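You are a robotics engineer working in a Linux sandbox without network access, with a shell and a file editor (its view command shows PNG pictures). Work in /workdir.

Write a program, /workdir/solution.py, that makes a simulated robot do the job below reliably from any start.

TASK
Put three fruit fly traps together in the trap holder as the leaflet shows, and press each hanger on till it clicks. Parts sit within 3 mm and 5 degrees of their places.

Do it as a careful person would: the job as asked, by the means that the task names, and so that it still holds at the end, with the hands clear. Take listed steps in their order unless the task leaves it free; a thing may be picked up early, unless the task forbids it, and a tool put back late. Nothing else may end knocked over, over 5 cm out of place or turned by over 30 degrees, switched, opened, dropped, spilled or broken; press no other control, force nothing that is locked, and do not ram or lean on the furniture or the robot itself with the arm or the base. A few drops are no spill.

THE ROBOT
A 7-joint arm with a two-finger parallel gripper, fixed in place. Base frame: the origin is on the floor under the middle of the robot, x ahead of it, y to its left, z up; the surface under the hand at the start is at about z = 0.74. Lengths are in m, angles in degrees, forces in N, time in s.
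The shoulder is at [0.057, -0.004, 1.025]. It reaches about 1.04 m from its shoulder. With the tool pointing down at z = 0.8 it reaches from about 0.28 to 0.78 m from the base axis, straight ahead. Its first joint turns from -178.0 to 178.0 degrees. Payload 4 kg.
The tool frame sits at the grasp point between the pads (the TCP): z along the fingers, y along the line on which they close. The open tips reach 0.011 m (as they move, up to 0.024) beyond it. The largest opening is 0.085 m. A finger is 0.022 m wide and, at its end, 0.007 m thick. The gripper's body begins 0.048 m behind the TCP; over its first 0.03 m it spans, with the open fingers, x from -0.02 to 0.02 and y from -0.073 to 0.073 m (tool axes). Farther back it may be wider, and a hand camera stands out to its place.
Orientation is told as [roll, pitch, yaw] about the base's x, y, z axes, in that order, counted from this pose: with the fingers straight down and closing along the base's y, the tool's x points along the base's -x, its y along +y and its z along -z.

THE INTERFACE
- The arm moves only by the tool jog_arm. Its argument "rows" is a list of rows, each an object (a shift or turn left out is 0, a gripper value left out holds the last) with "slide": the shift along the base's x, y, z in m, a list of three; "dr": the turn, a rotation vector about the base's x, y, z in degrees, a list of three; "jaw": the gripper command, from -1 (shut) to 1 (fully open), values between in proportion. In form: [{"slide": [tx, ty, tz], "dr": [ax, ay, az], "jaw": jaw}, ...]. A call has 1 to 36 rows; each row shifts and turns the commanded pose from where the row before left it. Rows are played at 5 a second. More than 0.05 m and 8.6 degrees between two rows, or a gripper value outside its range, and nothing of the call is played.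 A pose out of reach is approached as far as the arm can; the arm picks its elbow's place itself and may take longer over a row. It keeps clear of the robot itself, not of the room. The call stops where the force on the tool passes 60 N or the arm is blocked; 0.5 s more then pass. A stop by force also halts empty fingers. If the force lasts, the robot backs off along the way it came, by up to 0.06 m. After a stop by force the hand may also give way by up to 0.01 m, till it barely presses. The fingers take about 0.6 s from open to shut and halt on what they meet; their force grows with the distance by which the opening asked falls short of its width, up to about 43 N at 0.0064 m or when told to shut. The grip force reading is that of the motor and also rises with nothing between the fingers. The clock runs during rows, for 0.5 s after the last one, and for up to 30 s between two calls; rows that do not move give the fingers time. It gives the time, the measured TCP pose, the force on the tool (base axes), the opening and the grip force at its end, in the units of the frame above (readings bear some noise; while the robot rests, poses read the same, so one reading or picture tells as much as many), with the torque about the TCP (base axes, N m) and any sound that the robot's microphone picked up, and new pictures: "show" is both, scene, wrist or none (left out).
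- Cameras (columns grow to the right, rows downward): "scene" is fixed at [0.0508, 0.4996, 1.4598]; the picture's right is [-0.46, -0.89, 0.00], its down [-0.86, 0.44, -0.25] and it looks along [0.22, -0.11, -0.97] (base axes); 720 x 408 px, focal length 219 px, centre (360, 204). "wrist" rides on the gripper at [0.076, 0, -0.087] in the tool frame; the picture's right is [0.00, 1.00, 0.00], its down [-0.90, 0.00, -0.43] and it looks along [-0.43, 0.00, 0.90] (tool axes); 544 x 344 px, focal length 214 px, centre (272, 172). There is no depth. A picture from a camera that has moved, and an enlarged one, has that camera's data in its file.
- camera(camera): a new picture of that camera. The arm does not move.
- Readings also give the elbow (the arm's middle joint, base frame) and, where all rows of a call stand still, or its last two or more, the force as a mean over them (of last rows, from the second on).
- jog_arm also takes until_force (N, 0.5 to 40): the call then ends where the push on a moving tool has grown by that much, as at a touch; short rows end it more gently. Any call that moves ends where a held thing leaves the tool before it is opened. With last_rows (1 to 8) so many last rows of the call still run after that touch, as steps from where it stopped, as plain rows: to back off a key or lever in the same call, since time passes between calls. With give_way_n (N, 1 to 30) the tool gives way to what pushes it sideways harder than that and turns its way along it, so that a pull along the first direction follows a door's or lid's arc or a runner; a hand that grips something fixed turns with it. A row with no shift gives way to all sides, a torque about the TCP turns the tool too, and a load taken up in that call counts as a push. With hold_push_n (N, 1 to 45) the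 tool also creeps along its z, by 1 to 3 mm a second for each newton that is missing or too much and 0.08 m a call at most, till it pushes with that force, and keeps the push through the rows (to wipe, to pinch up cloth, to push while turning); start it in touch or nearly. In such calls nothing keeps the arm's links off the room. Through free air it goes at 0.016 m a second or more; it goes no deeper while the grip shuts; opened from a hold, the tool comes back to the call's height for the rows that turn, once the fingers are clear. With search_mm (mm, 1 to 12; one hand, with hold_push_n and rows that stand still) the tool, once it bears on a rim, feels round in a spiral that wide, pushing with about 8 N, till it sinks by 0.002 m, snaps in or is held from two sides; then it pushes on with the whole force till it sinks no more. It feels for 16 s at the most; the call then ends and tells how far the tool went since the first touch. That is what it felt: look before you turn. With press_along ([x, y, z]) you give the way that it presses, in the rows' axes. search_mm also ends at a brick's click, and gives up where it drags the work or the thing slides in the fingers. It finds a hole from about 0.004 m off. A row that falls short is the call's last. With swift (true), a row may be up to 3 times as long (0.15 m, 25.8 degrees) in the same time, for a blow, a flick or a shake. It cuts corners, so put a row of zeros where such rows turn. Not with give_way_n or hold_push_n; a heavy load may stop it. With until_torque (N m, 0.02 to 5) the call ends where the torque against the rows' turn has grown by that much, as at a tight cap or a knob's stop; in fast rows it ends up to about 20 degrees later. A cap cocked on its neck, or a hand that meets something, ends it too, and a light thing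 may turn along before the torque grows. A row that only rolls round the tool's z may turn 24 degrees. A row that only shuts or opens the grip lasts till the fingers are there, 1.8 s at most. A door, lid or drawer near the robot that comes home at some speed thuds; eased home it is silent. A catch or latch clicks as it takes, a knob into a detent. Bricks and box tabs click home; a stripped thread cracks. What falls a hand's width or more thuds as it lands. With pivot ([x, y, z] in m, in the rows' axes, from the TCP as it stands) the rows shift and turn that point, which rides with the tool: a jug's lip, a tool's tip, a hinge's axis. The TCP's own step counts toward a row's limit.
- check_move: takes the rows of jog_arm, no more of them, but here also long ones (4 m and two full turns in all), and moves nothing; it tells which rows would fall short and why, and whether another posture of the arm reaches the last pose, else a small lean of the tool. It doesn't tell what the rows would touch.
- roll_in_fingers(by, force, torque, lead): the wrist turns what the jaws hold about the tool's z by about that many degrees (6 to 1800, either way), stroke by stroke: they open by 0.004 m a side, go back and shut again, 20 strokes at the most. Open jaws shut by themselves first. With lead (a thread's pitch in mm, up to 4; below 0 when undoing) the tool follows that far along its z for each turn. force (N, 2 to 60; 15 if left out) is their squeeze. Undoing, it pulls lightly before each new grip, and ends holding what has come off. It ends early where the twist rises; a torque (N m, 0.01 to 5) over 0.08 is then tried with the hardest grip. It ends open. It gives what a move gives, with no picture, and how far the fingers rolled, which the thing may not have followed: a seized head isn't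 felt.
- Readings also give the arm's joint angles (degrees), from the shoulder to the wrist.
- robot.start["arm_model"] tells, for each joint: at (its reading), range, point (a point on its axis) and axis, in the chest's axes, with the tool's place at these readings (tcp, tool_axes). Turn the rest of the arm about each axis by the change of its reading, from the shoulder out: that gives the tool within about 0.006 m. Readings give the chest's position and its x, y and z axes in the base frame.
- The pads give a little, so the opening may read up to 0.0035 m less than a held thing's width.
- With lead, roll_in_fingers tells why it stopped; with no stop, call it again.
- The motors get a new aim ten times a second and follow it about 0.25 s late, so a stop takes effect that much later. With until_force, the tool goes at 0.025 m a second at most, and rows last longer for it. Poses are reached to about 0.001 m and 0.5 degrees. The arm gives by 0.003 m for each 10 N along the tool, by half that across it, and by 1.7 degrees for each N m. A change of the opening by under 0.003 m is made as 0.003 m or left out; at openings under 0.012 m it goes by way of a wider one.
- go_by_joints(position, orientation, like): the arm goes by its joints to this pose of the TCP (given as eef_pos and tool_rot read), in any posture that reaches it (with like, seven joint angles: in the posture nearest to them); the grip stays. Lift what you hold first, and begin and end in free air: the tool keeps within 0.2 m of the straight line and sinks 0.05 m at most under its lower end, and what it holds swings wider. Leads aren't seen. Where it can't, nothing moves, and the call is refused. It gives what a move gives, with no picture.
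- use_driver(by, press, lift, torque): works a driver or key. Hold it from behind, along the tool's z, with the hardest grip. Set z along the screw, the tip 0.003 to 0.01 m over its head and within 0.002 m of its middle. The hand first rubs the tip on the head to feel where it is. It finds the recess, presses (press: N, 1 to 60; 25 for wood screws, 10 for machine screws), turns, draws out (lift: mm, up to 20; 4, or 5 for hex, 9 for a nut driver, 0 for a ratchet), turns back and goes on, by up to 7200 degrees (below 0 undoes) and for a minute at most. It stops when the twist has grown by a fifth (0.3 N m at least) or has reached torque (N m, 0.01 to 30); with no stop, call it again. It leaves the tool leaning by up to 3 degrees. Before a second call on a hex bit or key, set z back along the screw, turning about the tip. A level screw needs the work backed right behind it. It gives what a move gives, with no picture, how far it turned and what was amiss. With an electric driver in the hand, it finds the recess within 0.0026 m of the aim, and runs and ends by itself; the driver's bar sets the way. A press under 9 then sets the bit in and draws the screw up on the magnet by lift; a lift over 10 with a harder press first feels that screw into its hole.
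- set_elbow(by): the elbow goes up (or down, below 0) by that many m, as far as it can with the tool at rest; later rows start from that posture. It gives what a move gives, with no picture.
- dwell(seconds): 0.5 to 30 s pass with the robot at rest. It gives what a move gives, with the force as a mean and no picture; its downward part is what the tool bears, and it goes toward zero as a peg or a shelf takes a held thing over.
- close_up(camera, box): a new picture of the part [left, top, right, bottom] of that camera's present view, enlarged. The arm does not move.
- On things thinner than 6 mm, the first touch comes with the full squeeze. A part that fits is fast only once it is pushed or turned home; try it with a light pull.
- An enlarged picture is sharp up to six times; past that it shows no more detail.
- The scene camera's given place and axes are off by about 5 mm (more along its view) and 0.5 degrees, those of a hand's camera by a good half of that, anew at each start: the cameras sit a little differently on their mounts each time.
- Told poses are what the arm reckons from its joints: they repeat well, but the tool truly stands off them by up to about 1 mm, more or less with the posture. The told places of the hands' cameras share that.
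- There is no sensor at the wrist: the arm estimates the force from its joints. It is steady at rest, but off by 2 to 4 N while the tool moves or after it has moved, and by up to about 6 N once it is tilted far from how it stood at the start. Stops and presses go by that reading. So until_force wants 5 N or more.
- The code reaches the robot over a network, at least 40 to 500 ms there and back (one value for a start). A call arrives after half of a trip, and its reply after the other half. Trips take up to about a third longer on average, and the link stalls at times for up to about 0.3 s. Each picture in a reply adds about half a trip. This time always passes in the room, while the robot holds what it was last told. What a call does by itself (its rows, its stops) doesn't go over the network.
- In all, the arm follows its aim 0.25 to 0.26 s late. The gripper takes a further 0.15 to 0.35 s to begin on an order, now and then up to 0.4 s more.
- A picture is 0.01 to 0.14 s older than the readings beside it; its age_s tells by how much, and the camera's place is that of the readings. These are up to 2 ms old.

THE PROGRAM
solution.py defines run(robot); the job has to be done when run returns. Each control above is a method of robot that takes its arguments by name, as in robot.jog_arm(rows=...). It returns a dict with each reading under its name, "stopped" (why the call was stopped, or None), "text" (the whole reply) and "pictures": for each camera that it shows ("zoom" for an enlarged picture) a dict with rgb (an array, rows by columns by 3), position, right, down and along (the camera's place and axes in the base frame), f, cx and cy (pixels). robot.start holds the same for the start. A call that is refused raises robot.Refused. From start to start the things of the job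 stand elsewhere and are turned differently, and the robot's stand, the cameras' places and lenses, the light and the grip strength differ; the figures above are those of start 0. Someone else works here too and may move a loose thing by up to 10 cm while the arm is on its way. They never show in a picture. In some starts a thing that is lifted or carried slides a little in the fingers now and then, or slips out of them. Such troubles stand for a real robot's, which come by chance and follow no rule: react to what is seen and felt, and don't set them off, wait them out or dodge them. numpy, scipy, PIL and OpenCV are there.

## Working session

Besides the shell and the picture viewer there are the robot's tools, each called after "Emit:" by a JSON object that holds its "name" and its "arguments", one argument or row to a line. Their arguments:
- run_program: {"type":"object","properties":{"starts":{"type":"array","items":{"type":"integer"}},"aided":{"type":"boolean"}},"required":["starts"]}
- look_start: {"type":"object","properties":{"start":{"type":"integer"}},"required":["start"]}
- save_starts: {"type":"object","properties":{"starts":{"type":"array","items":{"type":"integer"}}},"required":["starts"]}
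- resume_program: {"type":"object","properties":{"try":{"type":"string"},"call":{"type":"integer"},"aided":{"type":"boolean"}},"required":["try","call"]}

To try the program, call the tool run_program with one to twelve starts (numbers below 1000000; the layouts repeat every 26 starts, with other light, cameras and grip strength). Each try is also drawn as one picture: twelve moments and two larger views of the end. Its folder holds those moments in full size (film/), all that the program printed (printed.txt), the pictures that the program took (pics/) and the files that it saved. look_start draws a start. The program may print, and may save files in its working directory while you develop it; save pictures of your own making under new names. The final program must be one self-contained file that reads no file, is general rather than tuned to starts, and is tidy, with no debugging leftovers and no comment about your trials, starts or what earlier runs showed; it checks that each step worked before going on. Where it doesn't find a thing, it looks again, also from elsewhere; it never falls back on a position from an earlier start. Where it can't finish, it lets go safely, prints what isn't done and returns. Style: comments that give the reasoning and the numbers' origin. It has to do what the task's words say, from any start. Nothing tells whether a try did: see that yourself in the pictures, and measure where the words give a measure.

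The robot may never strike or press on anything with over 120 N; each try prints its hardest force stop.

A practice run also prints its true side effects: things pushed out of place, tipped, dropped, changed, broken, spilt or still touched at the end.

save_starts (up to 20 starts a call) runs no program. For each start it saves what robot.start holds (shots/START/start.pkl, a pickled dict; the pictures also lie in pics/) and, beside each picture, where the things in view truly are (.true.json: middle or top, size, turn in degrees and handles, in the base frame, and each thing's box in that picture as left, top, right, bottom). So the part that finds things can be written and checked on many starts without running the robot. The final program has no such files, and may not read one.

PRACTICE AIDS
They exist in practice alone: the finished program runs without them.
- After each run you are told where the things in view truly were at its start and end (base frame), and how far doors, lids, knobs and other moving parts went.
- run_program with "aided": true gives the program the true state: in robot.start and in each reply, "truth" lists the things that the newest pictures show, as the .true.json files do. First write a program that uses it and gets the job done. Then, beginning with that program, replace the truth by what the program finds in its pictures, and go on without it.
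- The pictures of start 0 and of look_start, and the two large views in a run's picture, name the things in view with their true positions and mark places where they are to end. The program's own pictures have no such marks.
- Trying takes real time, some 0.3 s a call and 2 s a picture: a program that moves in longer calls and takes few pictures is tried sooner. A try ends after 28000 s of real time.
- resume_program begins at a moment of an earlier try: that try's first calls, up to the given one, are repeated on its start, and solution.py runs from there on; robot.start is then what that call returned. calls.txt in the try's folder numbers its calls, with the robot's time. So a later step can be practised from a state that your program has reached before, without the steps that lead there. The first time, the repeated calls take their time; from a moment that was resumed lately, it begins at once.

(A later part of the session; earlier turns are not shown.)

```bash
cd /workdir && cat src/c_view.py src/d_find.py
```

```text
# ---------------------------------------------------------------- pictures

# The wrist camera on the tool, as told; its true mount is calibrated at each start.
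CAMERA = Frame(np.array([0.0763, 0.0, -0.0867]), turn('y', -25.5) @ turn('z', 90))
WRIST_SIZE = np.array([544, 344])


class View:
    """A picture with its camera.  For the wrist camera, opening says where the fingers are."""

    def __init__(self, picture, opening=None, mount=None):
        self.rgb = np.asarray(picture['rgb'], np.uint8)
        self.size = np.array(self.rgb.shape[1::-1])
        self.f = picture['f']
        self.centre = np.array([picture['cx'], picture['cy']]) - 0.5    # pixel centres are whole numbers
        u, _, vt = np.linalg.svd(np.array([picture['right'], picture['down'], picture['along']]).T)
        self.told = Frame(np.array(picture['position'], float), u @ vt)
        self.tool = self.told @ CAMERA.inverse()
        self.opening = opening
        self.remount(np.zeros(6) if mount is None else mount)
        # On a logarithmic scale an edge is as strong in shade as in light.
        self.log = cv2.GaussianBlur(np.log(self.rgb.astype(np.float32) + 12), (0, 0), 0.8)
        self._tensors = {}

    def remount(self, mount):
        """mount: the camera's true shift (m) and turn (rad) in its own axes."""
        self.camera = self.told @ Frame(mount[:3], rotvec(mount[3:]))

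    def project(self, points):
        local = self.camera.into(points)
        return self.centre + self.f * local[..., :2] / np.maximum(local[..., 2:], 1e-3)

    def on_level(self, pixel, z):
        """Where a pixel's ray meets the height z."""
        ray = self.camera.axes @ np.r_[(np.asarray(pixel) - self.centre) / self.f, 1]
        return self.camera.origin + ray * (z - self.camera.origin[2]) / min(ray[2], -1e-3)

    def scale(self, point):
        """Pixels a metre at this point."""
        return self.f / max(self.camera.into(point)[2], 0.02)

    def shows(self, points):
        """Which points lie in the picture and not behind the hand."""
        pixels = self.project(points)
        seen = ((pixels > 2) & (pixels < self.size - 3)).all(axis=-1) & (self.camera.into(points)[..., 2] > 0.02)
        if self.opening is not None:
            eye = self.tool.into(self.camera.origin)
            rays = self.tool.into(points) - eye
            rays[np.abs(rays) < 1e-9] = 1e-9
            for low, high in hand_boxes(self.opening)[:BOXES_IN_VIEW]:
                a, b = (low - 0.5 * MM - eye) / rays, (high + 0.5 * MM - eye) / rays
                enter, leave = np.minimum(a, b).max(axis=-1), np.maximum(a, b).min(axis=-1)
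                seen &= ~((enter < leave) & (enter < 1) & (leave > 0))
        return seen

    def hand_mask(self):
        mask = np.zeros(self.size[::-1], np.uint8)
        if self.opening is not None:
            for low, high in hand_boxes(self.opening)[:BOXES_IN_VIEW]:
                self.paint(mask, self.tool.out(list(itertools.product(*zip(low - MM, high + MM)))))
        return mask > 0

    def paint(self, mask, points):
        """Fills the outline of a convex body."""
        pixels = np.clip(self.project(points), -5000, 5000)
        cv2.fillConvexPoly(mask, cv2.convexHull(np.round(pixels * 16).astype(np.int32)), 1, shift=4)

    def silhouette(self, shape, frame):
        mask = np.zeros(self.size[::-1], np.uint8)
        for piece in shape.convex_pieces():
            self.paint(mask, frame.out(piece))
        return mask > 0

    @staticmethod
    def sample(image, pixels):
        """Reads an image at an array of pixels with two leading dimensions."""
        return cv2.remap(image, pixels.astype(np.float32), None, cv2.INTER_LINEAR,
                         borderMode=cv2.BORDER_REPLICATE)

    def tensor(self, blur):
        """The colour gradient's (xx, xy, yy) products, spread over blur pixels."""
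        blur = max(0.5, round(blur * 2) / 2)
        if blur not in self._tensors:
            gx, gy = (cv2.Sobel(self.log, cv2.CV_32F, *d, ksize=1) for d in ((1, 0), (0, 1)))
            products = np.dstack([(gx * gx).sum(2), (gx * gy).sum(2), (gy * gy).sum(2)])
            self._tensors[blur] = cv2.GaussianBlur(products, (0, 0), blur) * max(1.0, blur)
        return self._tensors[blur]

    def edges_of(self, shape, frame, spacing=1.5 * MM):
        """The edges of a part that this picture shows: points (own frame), normals (picture)."""
        points, tangents = shape.edges(frame.into(self.camera.origin), spacing)
        seen = self.shows(frame.out(points))
        points, tangents = points[seen], tangents[seen]
        along = unit(self.project(frame.out(points + 0.1 * MM * tangents)) - self.project(frame.out(points)))
        return points, along[:, ::-1] * [1, -1]

    def match(self, pixels, normals, reach):
        """The offset along each normal of the nearest clear edge, and its strength (0 for none)."""
        steps = np.arange(-reach - 1, reach + 1.01, 0.5)
        lines = pixels[:, None] + steps[None, :, None] * normals[:, None]
        sideways = (normals[:, ::-1] * [1, -1])[:, None]
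        values = sum(self.sample(self.log, lines + k * sideways) for k in (-1.5, 0, 1.5)) / 3
        slope = np.linalg.norm(values[:, 2:] - values[:, :-2], axis=2)
        before, here, after, steps = slope[:, :-2], slope[:, 1:-1], slope[:, 2:], steps[2:-2]
        peak = (here > before) & (here >= after) & (here > 0.02)        # grain stays under 0.02
        merit = peak * here / (here + 0.05) * np.exp(-2 * (steps / reach) ** 2)
        best = np.arange(len(pixels)), merit.argmax(axis=1)
        a, b, c = before[best], here[best], after[best]
        offset = steps[best[1]] + 0.25 * (a - c) / np.minimum(a - 2 * b + c, -1e-6)
        return np.where(peak[best], offset, 0), peak[best] * b / (b + 0.03)


def scan(view, shape, frame, shifts, tolerance):
    """How well a part's edges lie on the picture's edges (0 to 1), for each shift of the part."""
    points, normals = view.edges_of(shape, frame, max(2 * MM, shape.radius / 10))
    if len(points) < 20:
        return np.zeros(len(shifts))
    pixels = view.project(frame.out(points)[None] + shifts[:, None])
    xx, xy, yy = np.moveaxis(view.sample(view.tensor(tolerance * view.scale(frame.origin)), pixels), 2, 0)
    nx, ny = normals.T
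    across = np.maximum(xx * nx * nx + 2 * xy * nx * ny + yy * ny * ny, 0)
    excess = np.maximum(np.sqrt(across) - np.sqrt(np.maximum(xx + yy - across, 0)), 0)
    return (excess / (excess + 0.06)).mean(axis=1)


def search(view, shape, frames, plane, reach, step):
    """The best of these frames, each slid by up to reach in a plane (two vectors), and its score."""
    ticks = np.arange(-int(reach / step), int(reach / step) + 1) * step
    shifts = np.array(list(itertools.product(ticks, ticks))) @ np.array(plane)
    scores = np.array([scan(view, shape, frame, shifts, 0.5 * step) for frame in frames])
    i, j = np.unravel_index(scores.argmax(), scores.shape)
    return frames[i].shifted(shifts[j]), float(scores[i, j])


def refine(view, shape, frame, basis, freedom, reaches=(2.5, 1.8, 1.2, 1.0, 0.8, 0.8)):
    """Fits a part to the edges; returns its frame and the share of its edges that were found.

    freedom: how far it may shift along (mm) and turn about (degrees) the columns of basis;
    reaches: how far off an edge may be in each round, in mm.
    """
    sigma = np.r_[np.array(freedom[:3]) * MM, np.radians(freedom[3:])]
    pivot = frame.out([0, 0, min(shape.height / 2, 0.04)])
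    scale = view.scale(pivot)

    def moved(x):
        rotation = rotvec(basis @ (x * sigma)[3:])
        return Frame(pivot + basis @ (x * sigma)[:3] + rotation @ (frame.origin - pivot), rotation @ frame.axes)

    x, found = np.zeros(6), 0.0
    for reach in reaches:
        points, normals = view.edges_of(shape, moved(x))
        if len(points) < 20:
            return frame, 0.0
        pixels = view.project(moved(x).out(points))
        offset, strength = view.match(pixels, normals, max(1.5, reach * MM * scale))
        slopes = np.array([((view.project(moved(x + 0.01 * e).out(points)) - pixels) * normals).sum(1) * 100
                           for e in np.eye(6)]).T
        spread = max(0.5, 0.3 * reach * MM * scale)
        change = np.zeros(6)
        for _ in range(4):
            # Neighbouring points share their errors, so ten count as one against the prior.
            weight = 0.1 * strength / (spread ** 2 + (offset - slopes @ change) ** 2)
            change = np.linalg.solve(slopes.T @ (weight[:, None] * slopes) + np.eye(6),
                                     slopes.T @ (weight * offset) - x)
        x = x + change
        found = float(np.mean((strength > 0) & (np.abs(offset - slopes @ change) < max(0.7, 0.4 * MM * scale))))
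    return moved(x), found


# ---------------------------------------------------------------- finding things

def ring_frames(holder):
    return [holder @ Frame(np.array([k * RING_PITCH, 0, 0]), np.eye(3)) for k in (-1, 0, 1)]


def find_holder(view):
    """The holder's frame (x along it, y away from the robot) in a wide picture, or None.

    In a plan view it is three dark rings in a row, each round a warm-coloured middle.
    """
    cell = 0.003
    grid = np.stack(np.meshgrid(np.arange(-0.9, 0.9, cell), np.arange(-0.9, 0.9, cell), TABLE + 0.02), -1)[:, :, 0]
    plan = view.sample(np.log(view.rgb.astype(np.float32) + 12), view.project(grid))
    red, warmth = plan[..., 0], plan[..., 0] - plan[..., 2]
    ticks = np.arange(-14, 15) * cell
    radius, angle = np.hypot(*np.meshgrid(ticks, ticks)), np.arctan2(*np.meshgrid(ticks, ticks))

    def mean(image, region):
        return cv2.filter2D(image, -1, (region / region.sum()).astype(np.float32))

    band, sector = np.abs(radius - 0.0355) < 0.003, np.floor(angle / (np.pi / 4)) % 8
    lightest = np.max([mean(red, band & (sector == k)) for k in range(8)], axis=0)
    ring = np.minimum(mean(red, radius < 0.02) - lightest, 2 * mean(warmth, radius < 0.02))
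    ring = cv2.dilate(ring * view.shows(grid), np.ones((3, 3), np.uint8))
    best, holder = 0.15, None       # the wood is about twice as light as the rings: 0.7
    for heading in range(0, 180, 2):
        dx, dy = np.round(level(heading)[:2] * RING_PITCH / cell).astype(int)
        row = np.minimum(ring, np.minimum(np.roll(ring, (dy, dx), (0, 1)), np.roll(ring, (-dy, -dx), (0, 1))))
        if row.max() > best:
            best, middle = row.max(), at_height(grid.reshape(-1, 3)[row.argmax()], TABLE)
            holder = Frame(middle, turn('z', heading if level(heading + 90) @ middle > 0 else heading + 180))
    return holder


def calibrate(views, holder):
    """The camera's mount and the holder's frame from views of the rings at several headings.

    A mount error turns with the hand and the holder does not, which tells the two
    apart.  Returns the mount, the holder and the share of the rings' edges found.
    """
    tops = [RING.circle(r, z, 3 * MM) for r, z in RING.profile[1:]]
    points = np.concatenate([ring.out(p) for ring in ring_frames(ORIGIN) for p, _ in tops])
    tangents = np.concatenate([t for _ in range(3) for _, t in tops])
    # The told mount is good to about 3 mm and 0.3 degrees; the holder is free.
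    sigma = np.r_[[3 * MM] * 3, [np.radians(0.3)] * 3, 0.05, 0.05, 0.2]

    def placed(x):
        for view in views:
            view.remount((x * sigma)[:6])
        dx, dy, angle = (x * sigma)[6:]
        return Frame(holder.origin + [dx, dy, 0], rotvec(angle * UP) @ holder.axes)

    def misfit(x, matches):
        world = placed(x).out(points)
        return np.concatenate([x] + [((view.project(world[keep]) - target) * normals).sum(1)
                                     for view, (keep, target, normals) in zip(views, matches)])

    # First each ring is found in each view by itself, then all edges are fitted together.
    own = [[refine(view, RING, search(view, RING, [ring], np.eye(3)[:2], 0.02, MM)[0], np.eye(3),
                   (5, 5, 2, 0, 0, 0))[0] for ring in ring_frames(holder)] for view in views]
    world = [np.concatenate([ring.out(p) for ring in rings for p, _ in tops]) for rings in own]
    x, found = np.zeros(9), 0.0
    for softness in (4.0, 1.0, 0.5):
        matches, shares = [], []
        for view, spots in zip(views, world):
            pixels = view.project(spots)
            normals = unit(view.project(spots + 0.1 * MM * tangents @ holder.axes.T) - pixels)[:, ::-1] * [1, -1]
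            offset, strength = view.match(pixels, normals, 2)
            seen = view.shows(spots)
            keep = seen & (strength > 0)
            matches.append((keep, (pixels + offset[:, None] * normals)[keep], normals[keep]))
            shares.append(np.sum(keep & (np.abs(offset) < 0.8)) / max(seen.sum(), 1))
        x = least_squares(misfit, x, args=(matches,), loss='cauchy', f_scale=softness).x
        world, found = [placed(x).out(points)] * len(views), float(np.mean(shares))
    return (x * sigma)[:6], placed(x), found


def plan_grid(holder, z, cell):
    """Points at the height z over the work area: 0.7 m to either side of the holder."""
    u, v = np.meshgrid(np.arange(-0.7, 0.7, cell), np.arange(-0.4, 0.4, cell))
    return holder.out(np.dstack([u, v, 0 * u + z - TABLE]))


def plan_view(views, images, grid):
    """The mean of the views' images on a grid of points, and where any view shows it."""
    total, weight = 0.0, 0.0
    for view, image in zip(views, images):
        seen = view.shows(grid) * np.abs(unit(grid - view.camera.origin)[..., 2]) ** 4
        total, weight = total + seen * view.sample(image, view.project(grid)), weight + seen
    return (total / np.maximum(weight, 1e-6)).astype(np.float32), weight > 0


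def table_tint(views, holder):
    """The table's colour (logarithmic), against which all colours are judged."""
    grid = plan_grid(holder, TABLE, 0.01)
    local = holder.into(grid)
    near = (np.abs(local[..., 0]) < 0.4) & (np.abs(local[..., 1] + 0.03) < 0.18)
    colours = np.concatenate([view.sample(view.log, view.project(grid))[near & view.shows(grid)] for view in views])
    return np.median(colours - colours.mean(axis=1, keepdims=True), axis=0)


def ramp(value, low, high):
    return np.clip((value - low) / (high - low), 0, 1).astype(np.float32)


def find_table(views, tint, holder):
    """The table top's outline as lines (nx, ny, c): nx x + ny y + c is negative inside."""
    grid = plan_grid(holder, TABLE, 0.005)
    local = holder.into(grid)
    near = (np.abs(local[..., 0]) < 0.4) & (np.abs(local[..., 1] + 0.03) < 0.18)
    images = []
    for view in views:
        r, g, b = np.moveaxis(cv2.GaussianBlur(view.log, (0, 0), 1.5) - tint, 2, 0)
        sample = view.sample(g.astype(np.float32), view.project(grid))[near & view.shows(grid)]
        usual = np.median(sample if len(sample) > 50 else g)
        # Floor and wall are warmer by 0.15 or more; the robot's stand is far darker.
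        images.append((1 - ramp(np.abs(r - b), 0.05, 0.11)) * ramp(g - usual, -0.8, -0.5))
    alike, _ = plan_view(views, images, grid)
    top = cv2.morphologyEx((alike > 0.6).astype(np.uint8), cv2.MORPH_OPEN, np.ones((7, 7), np.uint8))
    _, labels = cv2.connectedComponents(top)
    counts = np.bincount(labels[near & (labels > 0)], minlength=2)
    pieces = np.isin(labels, np.flatnonzero(counts > 200))
    if not pieces.any():
        raise Failure('the table top was not recognised')
    return ConvexHull(grid[pieces][:, :2]).equations


def inside(outline, points):
    """How far points lie inside an outline."""
    return -(np.asarray(points)[..., :2] @ outline[:, :2].T + outline[:, 2]).max(axis=-1)


def evidence(view, shape, tint):
    """For each pixel, how much it looks like this kind of part (0 to 1).

    The limits lie midway between the parts' colours and the holder's wood.
    """
    r, g, b = np.moveaxis(view.log - tint, 2, 0)
    colours = {BOWL: ramp(np.minimum(r, g) - b, 0.6, 1.0),
               CAGE: ramp(g - np.maximum(r, b), 0.1, 0.3),
               PLUG: ramp(r - np.maximum(g, b), 0.45, 0.7)}
    if shape in colours:
        return colours[shape]
    # The hanger is darker, and the dome lighter, than the 12 cm of table round it.
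    light = np.maximum(np.maximum(r, g), b).astype(np.float32)
    middle = view.on_level(view.size / 2, TABLE)
    shrink = max(1.0, 0.12 * view.scale(middle) / 31)
    small = cv2.resize(light, None, fx=1 / shrink, fy=1 / shrink, interpolation=cv2.INTER_AREA)
    ground = cv2.medianBlur(np.clip(small * 40, 0, 255).astype(np.uint8), 31).astype(np.float32) / 40
    contrast = light - cv2.resize(ground, tuple(view.size.tolist()))
    plain = (1 - np.max(list(colours.values()), axis=0)) * (1 - ramp(r - b, 0.35, 0.55))
    return plain * (ramp(-contrast, 0.15, 0.45) if shape is HANGER else ramp(contrast, 0.0, 0.15))


def peaks(image, grid, spacing, least, most):
    """The strongest places of a plan view, at least spacing apart."""
    image, places = image.copy(), []
    while len(places) < most and image.max() > least:
        place = grid.reshape(-1, 3)[image.argmax()]
        image[np.linalg.norm(grid - place, axis=2) < spacing] = -1
        places.append(place)
    return places


def likely_places(views, shape, tint, holder, allowed):
    """Where the pictures show a patch of the part's colour and size, strongest first."""
    cell = 0.003
    grid = plan_grid(holder, TABLE + min(shape.height / 2, 0.035), cell)
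    image, _ = plan_view(views, [evidence(view, shape, tint) for view in views], grid)
    image *= allowed(grid)
    size = shape.radius / cell
    patch = cv2.GaussianBlur(image, (0, 0), 0.6 * size) - cv2.GaussianBlur(image, (0, 0), 1.5 * size)
    return peaks(patch, grid, 1.7 * shape.radius, 0.03 if shape is DOME else 0.08, 10)


def resting_frames(shape, place, rest, headings):
    """Frames of a part that rests in this way with its middle over place."""
    tilt, height = rest
    standing = abs(tilt - 90) > 89
    spins = (0, 45, 90, 135) if shape is HANGER else (0,)
    if standing:
        headings, spins = (0,), (range(0, 180, 15) if shape is HANGER else spins)
    frames = []
    for heading, spin in itertools.product(headings, spins):
        axes = turn('z', heading) @ turn('y', tilt) @ turn('z', spin)
        middle = axes[:, 2] * (0.03 if shape is BOWL else 0.4 * shape.height)
        frames.append(Frame(at_height(place - middle, TABLE + height), axes))
    return frames


def agreement(view, shape, frame, colour):
    """How well the part's silhouette covers its colour in the picture (0 to 1)."""
    inside, free = view.silhouette(shape, frame), ~view.hand_mask()
    width = 2 * max(1, int(0.2 * shape.radius * view.scale(frame.origin))) + 1
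    around = (cv2.dilate(inside.astype(np.uint8), np.ones((width, width), np.uint8)) > 0) & ~inside
    if (inside & free).sum() < 20 or (around & free).sum() < 10:
        return 0.0
    return float(max(0.0, colour[inside & free].mean() - 0.7 * colour[around & free].mean()))


def recognise(view, shape, place, reach, colour, rests):
    """The best frame of a part resting near place, and how sure that is (0 to 1)."""
    results = []
    for rest in rests:
        frames = resting_frames(shape, place, rest, range(0, 360, 15))
        step = max(1.5 * MM, shape.radius / 16)
        # A lying part looks much alike end for end, so each half of the headings gets its own fit.
        groups = [frames[k:k + max(1, len(frames) // 4)] for k in range(0, len(frames), max(1, len(frames) // 4))]
        for group in groups:
            frame, _ = search(view, shape, group, np.eye(3)[:2], reach, step)
            side = unit(np.cross(UP, frame.axis)) if 1 < rest[0] < 179 else np.array([0.0, 1.0, 0.0])
            spin = 25 if shape is HANGER else 0
            if abs(rest[0] - 90) < 1:
                basis, freedom = np.c_[UP, side, frame.axis], (0.4, 5, 5, 12, 0, spin)
            else:
                basis, freedom = np.c_[np.cross(side, UP), side, UP], (5, 5, 0.4, 0, 0, 12 if 1 < rest[0] < 179 else spin)
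            frame, found = refine(view, shape, frame, basis, freedom)
            sharp = float(scan(view, shape, frame, np.zeros((1, 3)), 0.3 * MM)[0])
            match = 1.0 if shape.clear else agreement(view, shape, frame, colour)
            results.append((frame, (found * sharp * match) ** (1 / (2 if shape.clear else 3))))
    return max(results, key=lambda result: result[1])


def find_leaflet(views, tint, holder):
    """The frame of the leaflet's front foot (y to its back): where warm paper begins behind the holder."""
    cell = 0.005
    grid = plan_grid(holder, TABLE + 0.015, cell)
    paper, _ = plan_view(views, [ramp((view.log - tint) @ [1, 0, -1], 0.06, 0.16) for view in views], grid)
    behind = holder.into(grid)[..., 1] > BOARD[1] + 0.03
    u, v = np.meshgrid(np.arange(-55, 56) * cell, np.arange(-20, 21) * cell)
    best, leaflet = 0.4, None
    for angle in range(-14, 15):
        along, back, _ = np.moveaxis(np.dstack([u, v, 0 * u]) @ turn('z', angle), 2, 0)
        face = (np.abs(along) < LEAFLET_HALF_WIDTH) & (back > 0.005) & (back < 0.035)
        front = (np.abs(along) < LEAFLET_HALF_WIDTH) & (back < 0) & (back > -0.025)
        ends = (np.abs(np.abs(along) - LEAFLET_HALF_WIDTH - 0.025) < 0.015) & (np.abs(back - 0.015) < 0.015)
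        kernel = face / face.sum() - 0.7 * front / front.sum() - 0.3 * ends / ends.sum()
        score = cv2.filter2D(paper, -1, kernel.astype(np.float32)) * behind
        if score.max() > best:
            best = score.max()
            leaflet = Frame(at_height(grid.reshape(-1, 3)[score.argmax()], TABLE), turn('z', angle) @ holder.axes)
    return leaflet
```

```bash
cd /workdir && cat src/e_arm.py src/f_plan.py
```

```text
# ---------------------------------------------------------------- the arm

class Arm:
    """Moves the hand and keeps track of the commanded pose.

    The arm sticks within about 1 mm of its aim and rows add up on the aim, not
    on the measured pose.  So the aim is what is tracked here; it is taken anew
    from the readings only after a call that ended early or fell short.
    """
    ROW_STEP, ROW_TURN = 0.045, 8.0     # just under the interface's limits for a row
    MOST_SWING = 160                    # joint 7 ends at 175 from "camera away from the base"

    def __init__(self, robot):
        self.robot = robot
        self.jaw = 1.0
        self.sounds = []
        self._read(robot.start)
        self.aim = self.pose
        model = robot.start['arm_model']
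        points = np.array(model['point'] + [model['tcp']])
        chest = Frame(np.array(robot.start['chest position']), np.array(robot.start['chest axes']).T)
        self.shoulder = chest.out(points[1])
        self.upper, self.fore, self.wrist = (np.linalg.norm(points[b] - points[a])
                                             for a, b in ((1, 3), (3, 5), (5, 7)))

    def _read(self, reply):
        self.reply = reply
        axes = Rotation.from_euler('xyz', reply['tool_rot'], degrees=True).as_matrix() * [-1, 1, -1]
        self.pose = Pose.of(Frame(np.array(reply['eef_pos']), axes))
        self.opening = reply['opening']
        self.force = np.array(reply['force'])

    # Paths run in cylinder coordinates round the shoulder, so that they neither
    # cut through the robot's column nor wind joint 7 past its end.

    def azimuth(self, point):
        return bearing(point - self.shoulder)

    def radius(self, point):
        return apart(point, self.shoulder)

    def swing(self, pose):
        """The hand's heading counted from straight outward: about joint 7's angle."""
        return wrap(pose.heading - self.azimuth(pose.tcp))

    def polar(self, radius, azimuth, z, swing, lean=0.0, roll=0.0):
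        return Pose(at_height(self.shoulder + radius * level(azimuth), z), azimuth + swing, lean, roll)

    def path(self, start, goal, step=ROW_STEP, ease=False):
        """The poses after each row from start to goal."""
        a, b = (np.array([self.radius(p.tcp), self.azimuth(p.tcp), p.tcp[2], self.swing(p), p.lean, p.roll])
                for p in (start, goal))
        change = b - a
        change[1] = wrap(change[1])
        length = np.linalg.norm([change[0], np.radians(change[1]) * max(a[0], b[0]), change[2]])
        angle = np.hypot(abs(change[1] + change[3]) + abs(change[5]), change[4]) + abs(change[5])
        count = max(1, int(np.ceil(max(length / step, angle / self.ROW_TURN) - 1e-6)))
        steps = np.ones(count)
        if ease and count > 1:
            steps = np.r_[0.4, steps[1:], 0.4, 0.2]
        return [self.polar(*(a + change * t)) for t in np.cumsum(steps) / steps.sum()]

    @staticmethod
    def rows(start, poses):
        """Rows through the poses, and the pose they end at: they are rounded so that no remainders add up."""
        rows, frame = [], start.frame
        for pose in poses:
            slide = np.round(pose.tcp - frame.origin, 4)
            dr = np.round(Rotation.from_matrix(pose.frame.axes @ frame.axes.T).as_rotvec(degrees=True), 1)
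            frame = Frame(frame.origin + slide, rotvec(np.radians(dr)) @ frame.axes)
            rows.append({'slide': slide.tolist(), 'dr': dr.tolist()})
        return rows, Pose.of(frame)

    def strain(self, pose):
        """How near a pose is to the arm's limits, elbow up: 0 is easy, over 1 is out of reach."""
        finger = pose.frame.axis
        to_wrist = pose.tcp - self.wrist * finger - self.shoulder
        span = np.linalg.norm(to_wrist)
        longest = self.upper + self.fore
        if span > longest - 0.004 or span < 0.24 or np.hypot(*to_wrist[:2]) < 0.15:
            return 2.0
        ahead = to_wrist / span
        along = (span ** 2 + self.upper ** 2 - self.fore ** 2) / (2 * span)
        elbow = ahead * along + unit(UP - ahead * ahead[2]) * np.sqrt(max(self.upper ** 2 - along ** 2, 0))
        bend = np.degrees(np.arccos(np.clip(unit(to_wrist - elbow) @ finger, -1, 1)))
        return max(0.0, 1 - (longest - 0.004 - span) / 0.04, 1 - (span - 0.24) / 0.05,
                   1 - (113 - bend) / 12, 1 - (self.MOST_SWING - abs(self.swing(pose))) / 40)

    def reaches(self, waypoints):
        """Asks the robot whether it could follow these waypoints from where it is."""
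        legs = [self.path(a, b) for a, b in zip([self.aim] + waypoints, waypoints)]
        stride = 1
        while True:
            poses = [p for leg in legs for p in leg[::-stride][::-1]]
            if len(poses) <= 36:
                break
            stride += 1
        try:
            return 'would fall short' not in self.robot.check_move(rows=self.rows(self.aim, poses)[0])
        except self.robot.Refused:
            return False

    def play(self, poses, **options):
        """Plays rows through these poses; returns why it ended early, or None."""
        for first in range(0, len(poses), 36):
            rows, end = self.rows(self.aim, poses[first:first + 36])
            rows[0]['jaw'] = self.jaw
            self._read(self.robot.jog_arm(rows=rows, **options))
            self.sounds += [line for line in self.reply['text'].splitlines() if 'sound' in line or 'heard' in line]
            reason = self.reply['stopped']
            if not reason and 'out of reach' in self.reply['text']:
                reason = 'out of reach'
            self.aim = self.pose if reason else end
            if reason:
                return reason
        return None

    def move(self, *waypoints, step=ROW_STEP):
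        """Goes through free air and comes to rest."""
        poses = []
        for start, goal in zip((self.aim,) + waypoints, waypoints):
            poses += self.path(start, goal, step, ease=True)
        reason = self.play(poses + poses[-1:])
        if reason:
            raise Mishap(f'a free move ended early: {reason}')

    def feel(self, goal, force, step=0.004):
        """Goes slowly to the goal; returns why it ended early (a touch), or None."""
        return self.play(self.path(self.aim, goal, step), until_force=force)

    def set_jaws(self, opening):
        """The command is in proportion to the opening; 5 rows cover its delay and travel."""
        self.jaw = float(np.clip(2 * opening / FULL_OPENING - 1, -1, 1))
        self.play([self.aim] * 5)

    def raise_elbow(self):
        """Turning the hand drags the elbow sideways, which uses up the wrist's range."""
        if abs(self.reply['joint angles'][2]) > 25:
            self._read(self.robot.set_elbow(by=0.3))



# ---------------------------------------------------------------- room to move

PLAY = 14 * MM                  # the jaws open this much wider than a part
ALL_ROUND = tuple(range(0, 360, 15))
LIFT = 0.06                     # the hand waits this far above a grip: its tips are then 3 cm over the part


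@dataclass(eq=False)
class Thing:
    shape: Shape
    frame: Frame

    @property
    def middle(self):
        return self.frame.out([0, 0, min(self.shape.height / 2, 0.03)])

    @property
    def points(self):
        return self.frame.out(self.shape.surface)

    @property
    def upright(self):
        return self.frame.tilt < 10

    @property
    def level(self):
        """Its frame with y level, whatever its turn about its own axis."""
        return Frame(self.frame.origin, turn('z', bearing(self.frame.axis) * (not self.upright))
                     @ turn('y', self.frame.tilt))


@dataclass(frozen=True)
class Hold:
    """How the hand holds a part.

    The part's axis crosses the pads at the angle pitch (0: the fingers point along it
    from its top).  The axis's point at height above the foot lies inset behind the
    tips and offset from the pads' middle line.
    """
    shape: Shape
    pitch: float
    height: float
    inset: float = 0.0
    offset: float = 0.0

    def hand(self, frame, spin):
        """The hand's frame on a part that has this frame, turned about the part's axis by spin."""
        axes = turn('z', spin) @ turn('y', -self.pitch) * [1, -1, -1]
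        return frame @ Frame(self.height * UP - axes @ [self.offset, 0, tip_reach(self.shape.width) - self.inset], axes)

    def clears(self, frame, points):
        """Whether the hand, shut or opened, stays 2 mm from points that lie round the part's axis."""
        hand = self.hand(frame, 0)
        return all(hand_room(points, hand, self.shape.width + play) > 1.9 * MM for play in (0, PLAY))

    @property
    def contact(self):
        """The length over which each pad (22 mm wide) lies on the part."""
        along = np.arange(*self.shape.band, 0.5 * MM) - self.height
        across = self.offset + along * math.sin(math.radians(self.pitch))
        depth = self.inset + along * math.cos(math.radians(self.pitch))
        return 0.5 * MM * np.sum((np.abs(across) < 10.5 * MM) & (depth > 0) & (depth < 30 * MM))

    def cost(self):
        """A long contact is safest, and a hand square to the part needs the least room."""
        return 1 - min(self.contact, 22 * MM) / (22 * MM) + abs(wrap(self.pitch, 90)) / 40


@functools.lru_cache(maxsize=None)
def holds(shape):
    """The firm holds on a part that keep the fingers off its wider portions, best first."""
    low, high = shape.band
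    heights = np.arange(max(low, high - 23 * MM) + 0.5 * MM, high - 2 * MM, MM)
    every = [Hold(shape, 0, height) for height in heights]
    for sign, height in itertools.product((1, -1), heights):
        # A hand that leans on an upright part has it near the pads' lower corner.
        every += [Hold(shape, sign * pitch, height, 0, -sign * 6 * MM) for pitch in (10, 20, 30)]
        every += [Hold(shape, sign * pitch, height, 1.5 * MM) for pitch in (40, 50, 130, 140)]
        every += [Hold(shape, sign * pitch, height, inset) for pitch in (70, 90) for inset in (4 * MM, 9 * MM)]
    wider = shape.surface[np.hypot(*shape.surface[:, :2].T) > shape.width / 2 + MM]
    return sorted((hold for hold in every if hold.contact > 6.7 * MM and hold.clears(ORIGIN, wider)),
                  key=lambda hold: hold.cost)


@dataclass(frozen=True, eq=False)
class Site:
    """A part's frame at which the hand is to take or leave it.

    spins: the turns of the hand about the part's axis that will do;
    trap:  the parts round the same axis, whose place is so well known that the hand may come close.
    """
    frame: Frame
    spins: tuple = ALL_ROUND
    trap: tuple = ()


@dataclass(frozen=True)
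class Plan:
    cost: float
    hold: Hold
    take: Pose
    leave: Pose
    target: Site


def hand_room(cloud, hand, opening):
    """The least distance of the hand from the points, up to 3 cm; behind the palm 5 mm count for nothing."""
    local = hand.into(cloud)
    local = local[(np.abs(local - [0.02, 0, -0.16]) < [0.11, 0.11, 0.23]).all(axis=1), None]
    if not len(local):
        return 0.03
    boxes = hand_boxes(opening)
    gaps = np.linalg.norm(np.maximum(np.maximum(boxes[:, 0] - local, local - boxes[:, 1]), 0), axis=2).min(axis=0)
    gaps[BOXES_IN_VIEW:] -= 5 * MM
    return min(0.03, gaps.min())


def hand_height(hand, opening):
    """How far the hand stays above the table; behind the palm 8 mm count for nothing."""
    lowest = (hand_boxes(opening) * hand.axes[2]).min(axis=1).sum(axis=1) + hand.origin[2] - TABLE
    lowest[BOXES_IN_VIEW:] -= 8 * MM
    return lowest.min()


class Scene:
    """What stands where, and how the hand can get at it."""

    def __init__(self, arm, holder, leaflet, outline):
        self.arm, self.holder, self.leaflet, self.outline = arm, holder, leaflet, outline
        self.loose = []
        self.traps = [[] for _ in range(3)]         # the parts put in so far, ring by ring
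        u, v = np.meshgrid(np.linspace(-BOARD[0], BOARD[0], 45), np.linspace(-BOARD[1], BOARD[1], 13))
        fixed = [holder.out(np.c_[u.flat, v.flat, 0 * u.ravel() + BOARD[2]])]
        fixed += [ring.out(RING.surface) for ring in ring_frames(holder)]
        if leaflet is not None:
            # The sheet is placed to about 1 cm, so it is taken as that much nearer and larger.
            u, z = np.meshgrid(np.linspace(-1, 1, 31) * (LEAFLET_HALF_WIDTH + 0.01),
                               np.linspace(0, LEAFLET_HEIGHT + 0.01, 20))
            fixed.append(leaflet.out(np.c_[u.flat, z.ravel() * np.tan(np.radians(LEAFLET_LEAN)) - 0.01, z.flat]))
        self.fixed = np.concatenate(fixed)

    def seat(self, shape, ring):
        """The frame that a part is to have in a trap; a hanger's eye then lies along the holder."""
        trap = self.traps[ring]
        foot = trap[0].frame.origin if trap else ring_frames(self.holder)[ring].origin
        return Frame(at_height(foot, TABLE + BOARD[2] + SEAT[shape]), self.holder.axes)

    def cloud(self, without=(), built=()):
        """Points on everything; built: shapes that are taken as already in all three traps."""
        things = [thing for thing in self.loose + sum(self.traps, []) if thing not in without]
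        things += [Thing(shape, self.seat(shape, ring)) for shape in built for ring in range(3)]
        return np.concatenate([self.fixed] + [thing.points for thing in things])

    def on_table(self, points):
        """Where a loose part's middle can be."""
        allowed = inside(self.outline, points) > 0.015
        if self.leaflet is not None:
            local = self.leaflet.into(points)
            allowed &= (np.abs(local[..., 0]) > LEAFLET_HALF_WIDTH + 0.02) | (local[..., 1] < -0.003)
        return allowed

    def vacant(self, points, shape):
        """Where the middle of a further part of this shape can be."""
        local = np.abs(self.holder.into(points))
        allowed = self.on_table(points) & ((local[..., 0] > BOARD[0]) | (local[..., 1] > BOARD[1]))
        for thing in self.loose:
            gaps = np.linalg.norm((points - thing.middle)[..., :2], axis=-1)
            allowed &= gaps > 0.8 * (thing.shape.radius + shape.radius)
        return allowed

    def possible(self, thing):
        """Whether a part can rest there: on the table, and not reaching deep into anything else."""
        depth = 4 * MM
        core = thing.frame.out([[0, 0, z] for r, low, high in thing.shape.bulk for z in (low + depth, high - depth)])
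        reach = np.repeat(thing.shape.bulk[:, 0], 2)
        others = [other.points for other in self.loose] + [self.fixed]
        return self.on_table(thing.middle) and (cKDTree(np.concatenate(others)).query(core)[0] > 0.5 * reach).all()

    def free_spots(self, thing, count=6):
        """Places on the table within easy reach, with room round them also once the traps stand."""
        grid = plan_grid(self.holder, TABLE, 0.02)
        room = cKDTree(self.cloud([thing], ORDER)[:, :2]).query(grid[..., :2])[0]
        radius = np.linalg.norm((grid - self.arm.shoulder)[..., :2], axis=2)
        merit = np.minimum(room, 0.11) - 0.04 * np.linalg.norm(grid - thing.middle, axis=2) + 0.05
        merit *= (self.on_table(grid) & (inside(self.outline, grid) > 0.04 + thing.shape.radius)
                  & (radius > 0.36) & (radius < 0.64) & (room > thing.shape.radius + 0.025))
        return peaks(merit, grid, 0.07, 0, count)

    def approaches(self, hold, site):
        """(cost, spin) for each spin that the arm can reach, cheapest first."""
        options = []
        for spin in site.spins:
            hand = hold.hand(site.frame, spin)
            if hand.axis[2] < -0.6:         # leaning by over 53 degrees, the hand would meet the table
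                pose = Pose.of(hand)
                strain = max(self.arm.strain(pose), self.arm.strain(pose.shifted(LIFT * UP)))
                swing = self.arm.swing(pose)
                effort = abs(swing - self.arm.swing(self.arm.aim)) / 1200 + (swing / 350) ** 2 + abs(pose.roll) / 60
                if strain < 0.9:
                    options.append((1.5 * strain ** 2 + effort, spin))
        return sorted(options)

    def access(self, hold, site, options, cloud, limit):
        """(cost, pose) of the best of the options with room for the hand; no pose if none costs under limit."""
        best = limit, None
        if site.trap and not hold.clears(site.frame, np.concatenate([thing.points for thing in site.trap])):
            return best
        for cost, spin in options:
            if cost >= best[0]:
                break
            hand = hold.hand(site.frame, spin)
            if hand_height(hand, hold.shape.width) > 1.9 * MM:
                room = min(hand_room(cloud, hand.shifted(up * UP), hold.shape.width + PLAY) for up in (0, 0.03))
                cost += 1.5 * max(0.0, 1 - room / 0.018) ** 2
                if room > 2.5 * MM and cost < best[0]:
                    best = cost, Pose.of(hand)
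        return best

    def ease(self, thing, cloud):
        """The cost of the best way to pick a part up at all."""
        site, limit, known = Site(thing.level), np.inf, {}
        for hold in holds(thing.shape):
            if hold.cost < limit:
                if hold.pitch not in known:
                    known[hold.pitch] = self.approaches(hold, site)
                limit = hold.cost + self.access(hold, site, known[hold.pitch], cloud, limit - hold.cost)[0]
        return limit

    def plan(self, shape, source, targets, cloud):
        """The cheapest way to bring a part from a source to one of the targets, or None."""
        best, limit, known = None, np.inf, {}
        near = {site: cloud[np.linalg.norm(cloud - site.frame.origin, axis=1) < 0.42] for site in [source] + targets}
        for hold in holds(shape):
            if hold.cost >= limit:
                break
            if hold.pitch not in known:     # the reach hardly depends on the rest of the hold
                known[hold.pitch] = {site: self.approaches(hold, site) for site in [source] + targets}
            options = known[hold.pitch]
            least = min((options[site][0][0] for site in targets if options[site]), default=np.inf)
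            if least == np.inf:
                continue
            first, take = self.access(hold, source, options[source], near[source], limit - hold.cost - least)
            for site in targets if take else ():
                second, leave = self.access(hold, site, options[site], near[site], limit - hold.cost - first)
                if leave:
                    limit = hold.cost + first + second
                    best = Plan(limit, hold, take, leave, site)
        return best

    def route(self, goal, opening, held=None):
        """Waypoints to the goal: up, across and down, as low as keeps 15 mm from everything.

        held is a Thing in the hand's axes.  Far out the arm can't rise much, so it may also draw in.
        """
        arm, cloud = self.arm, self.cloud()

        def room(pose):
            hand = pose.frame
            gap = min(hand_room(cloud, hand, opening), hand_height(hand, opening))
            if held is not None:
                gap = min(gap, held.shape.distance((hand @ held.frame).into(cloud)).min())
            return gap

        def raised(pose, z, limit):
            return arm.polar(min(arm.radius(pose.tcp), limit), arm.azimuth(pose.tcp), z, arm.swing(pose),
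                             pose.lean, pose.roll)

        start = arm.aim
        margins = min(0.015, room(start) - 2 * MM), 0.015, min(0.015, room(goal) - 2 * MM)
        most = max(1.0, arm.strain(start), arm.strain(goal)) + 0.01
        for z in np.arange(max(start.tcp[2], goal.tcp[2]), max(1.16, start.tcp[2] + 0.01), 0.02):
            for limit in (1.0, 0.76, 0.7, 0.62, 0.54):
                way = [raised(start, z, limit), raised(goal, z, limit), goal]
                legs = [arm.path(a, b, 0.02) for a, b in zip([start] + way, way)]
                if all(arm.strain(pose) < most for leg in legs for pose in leg) and \
                        all(room(pose) > margin for leg, margin in zip(legs, margins) for pose in leg):
                    return way
        return None
```

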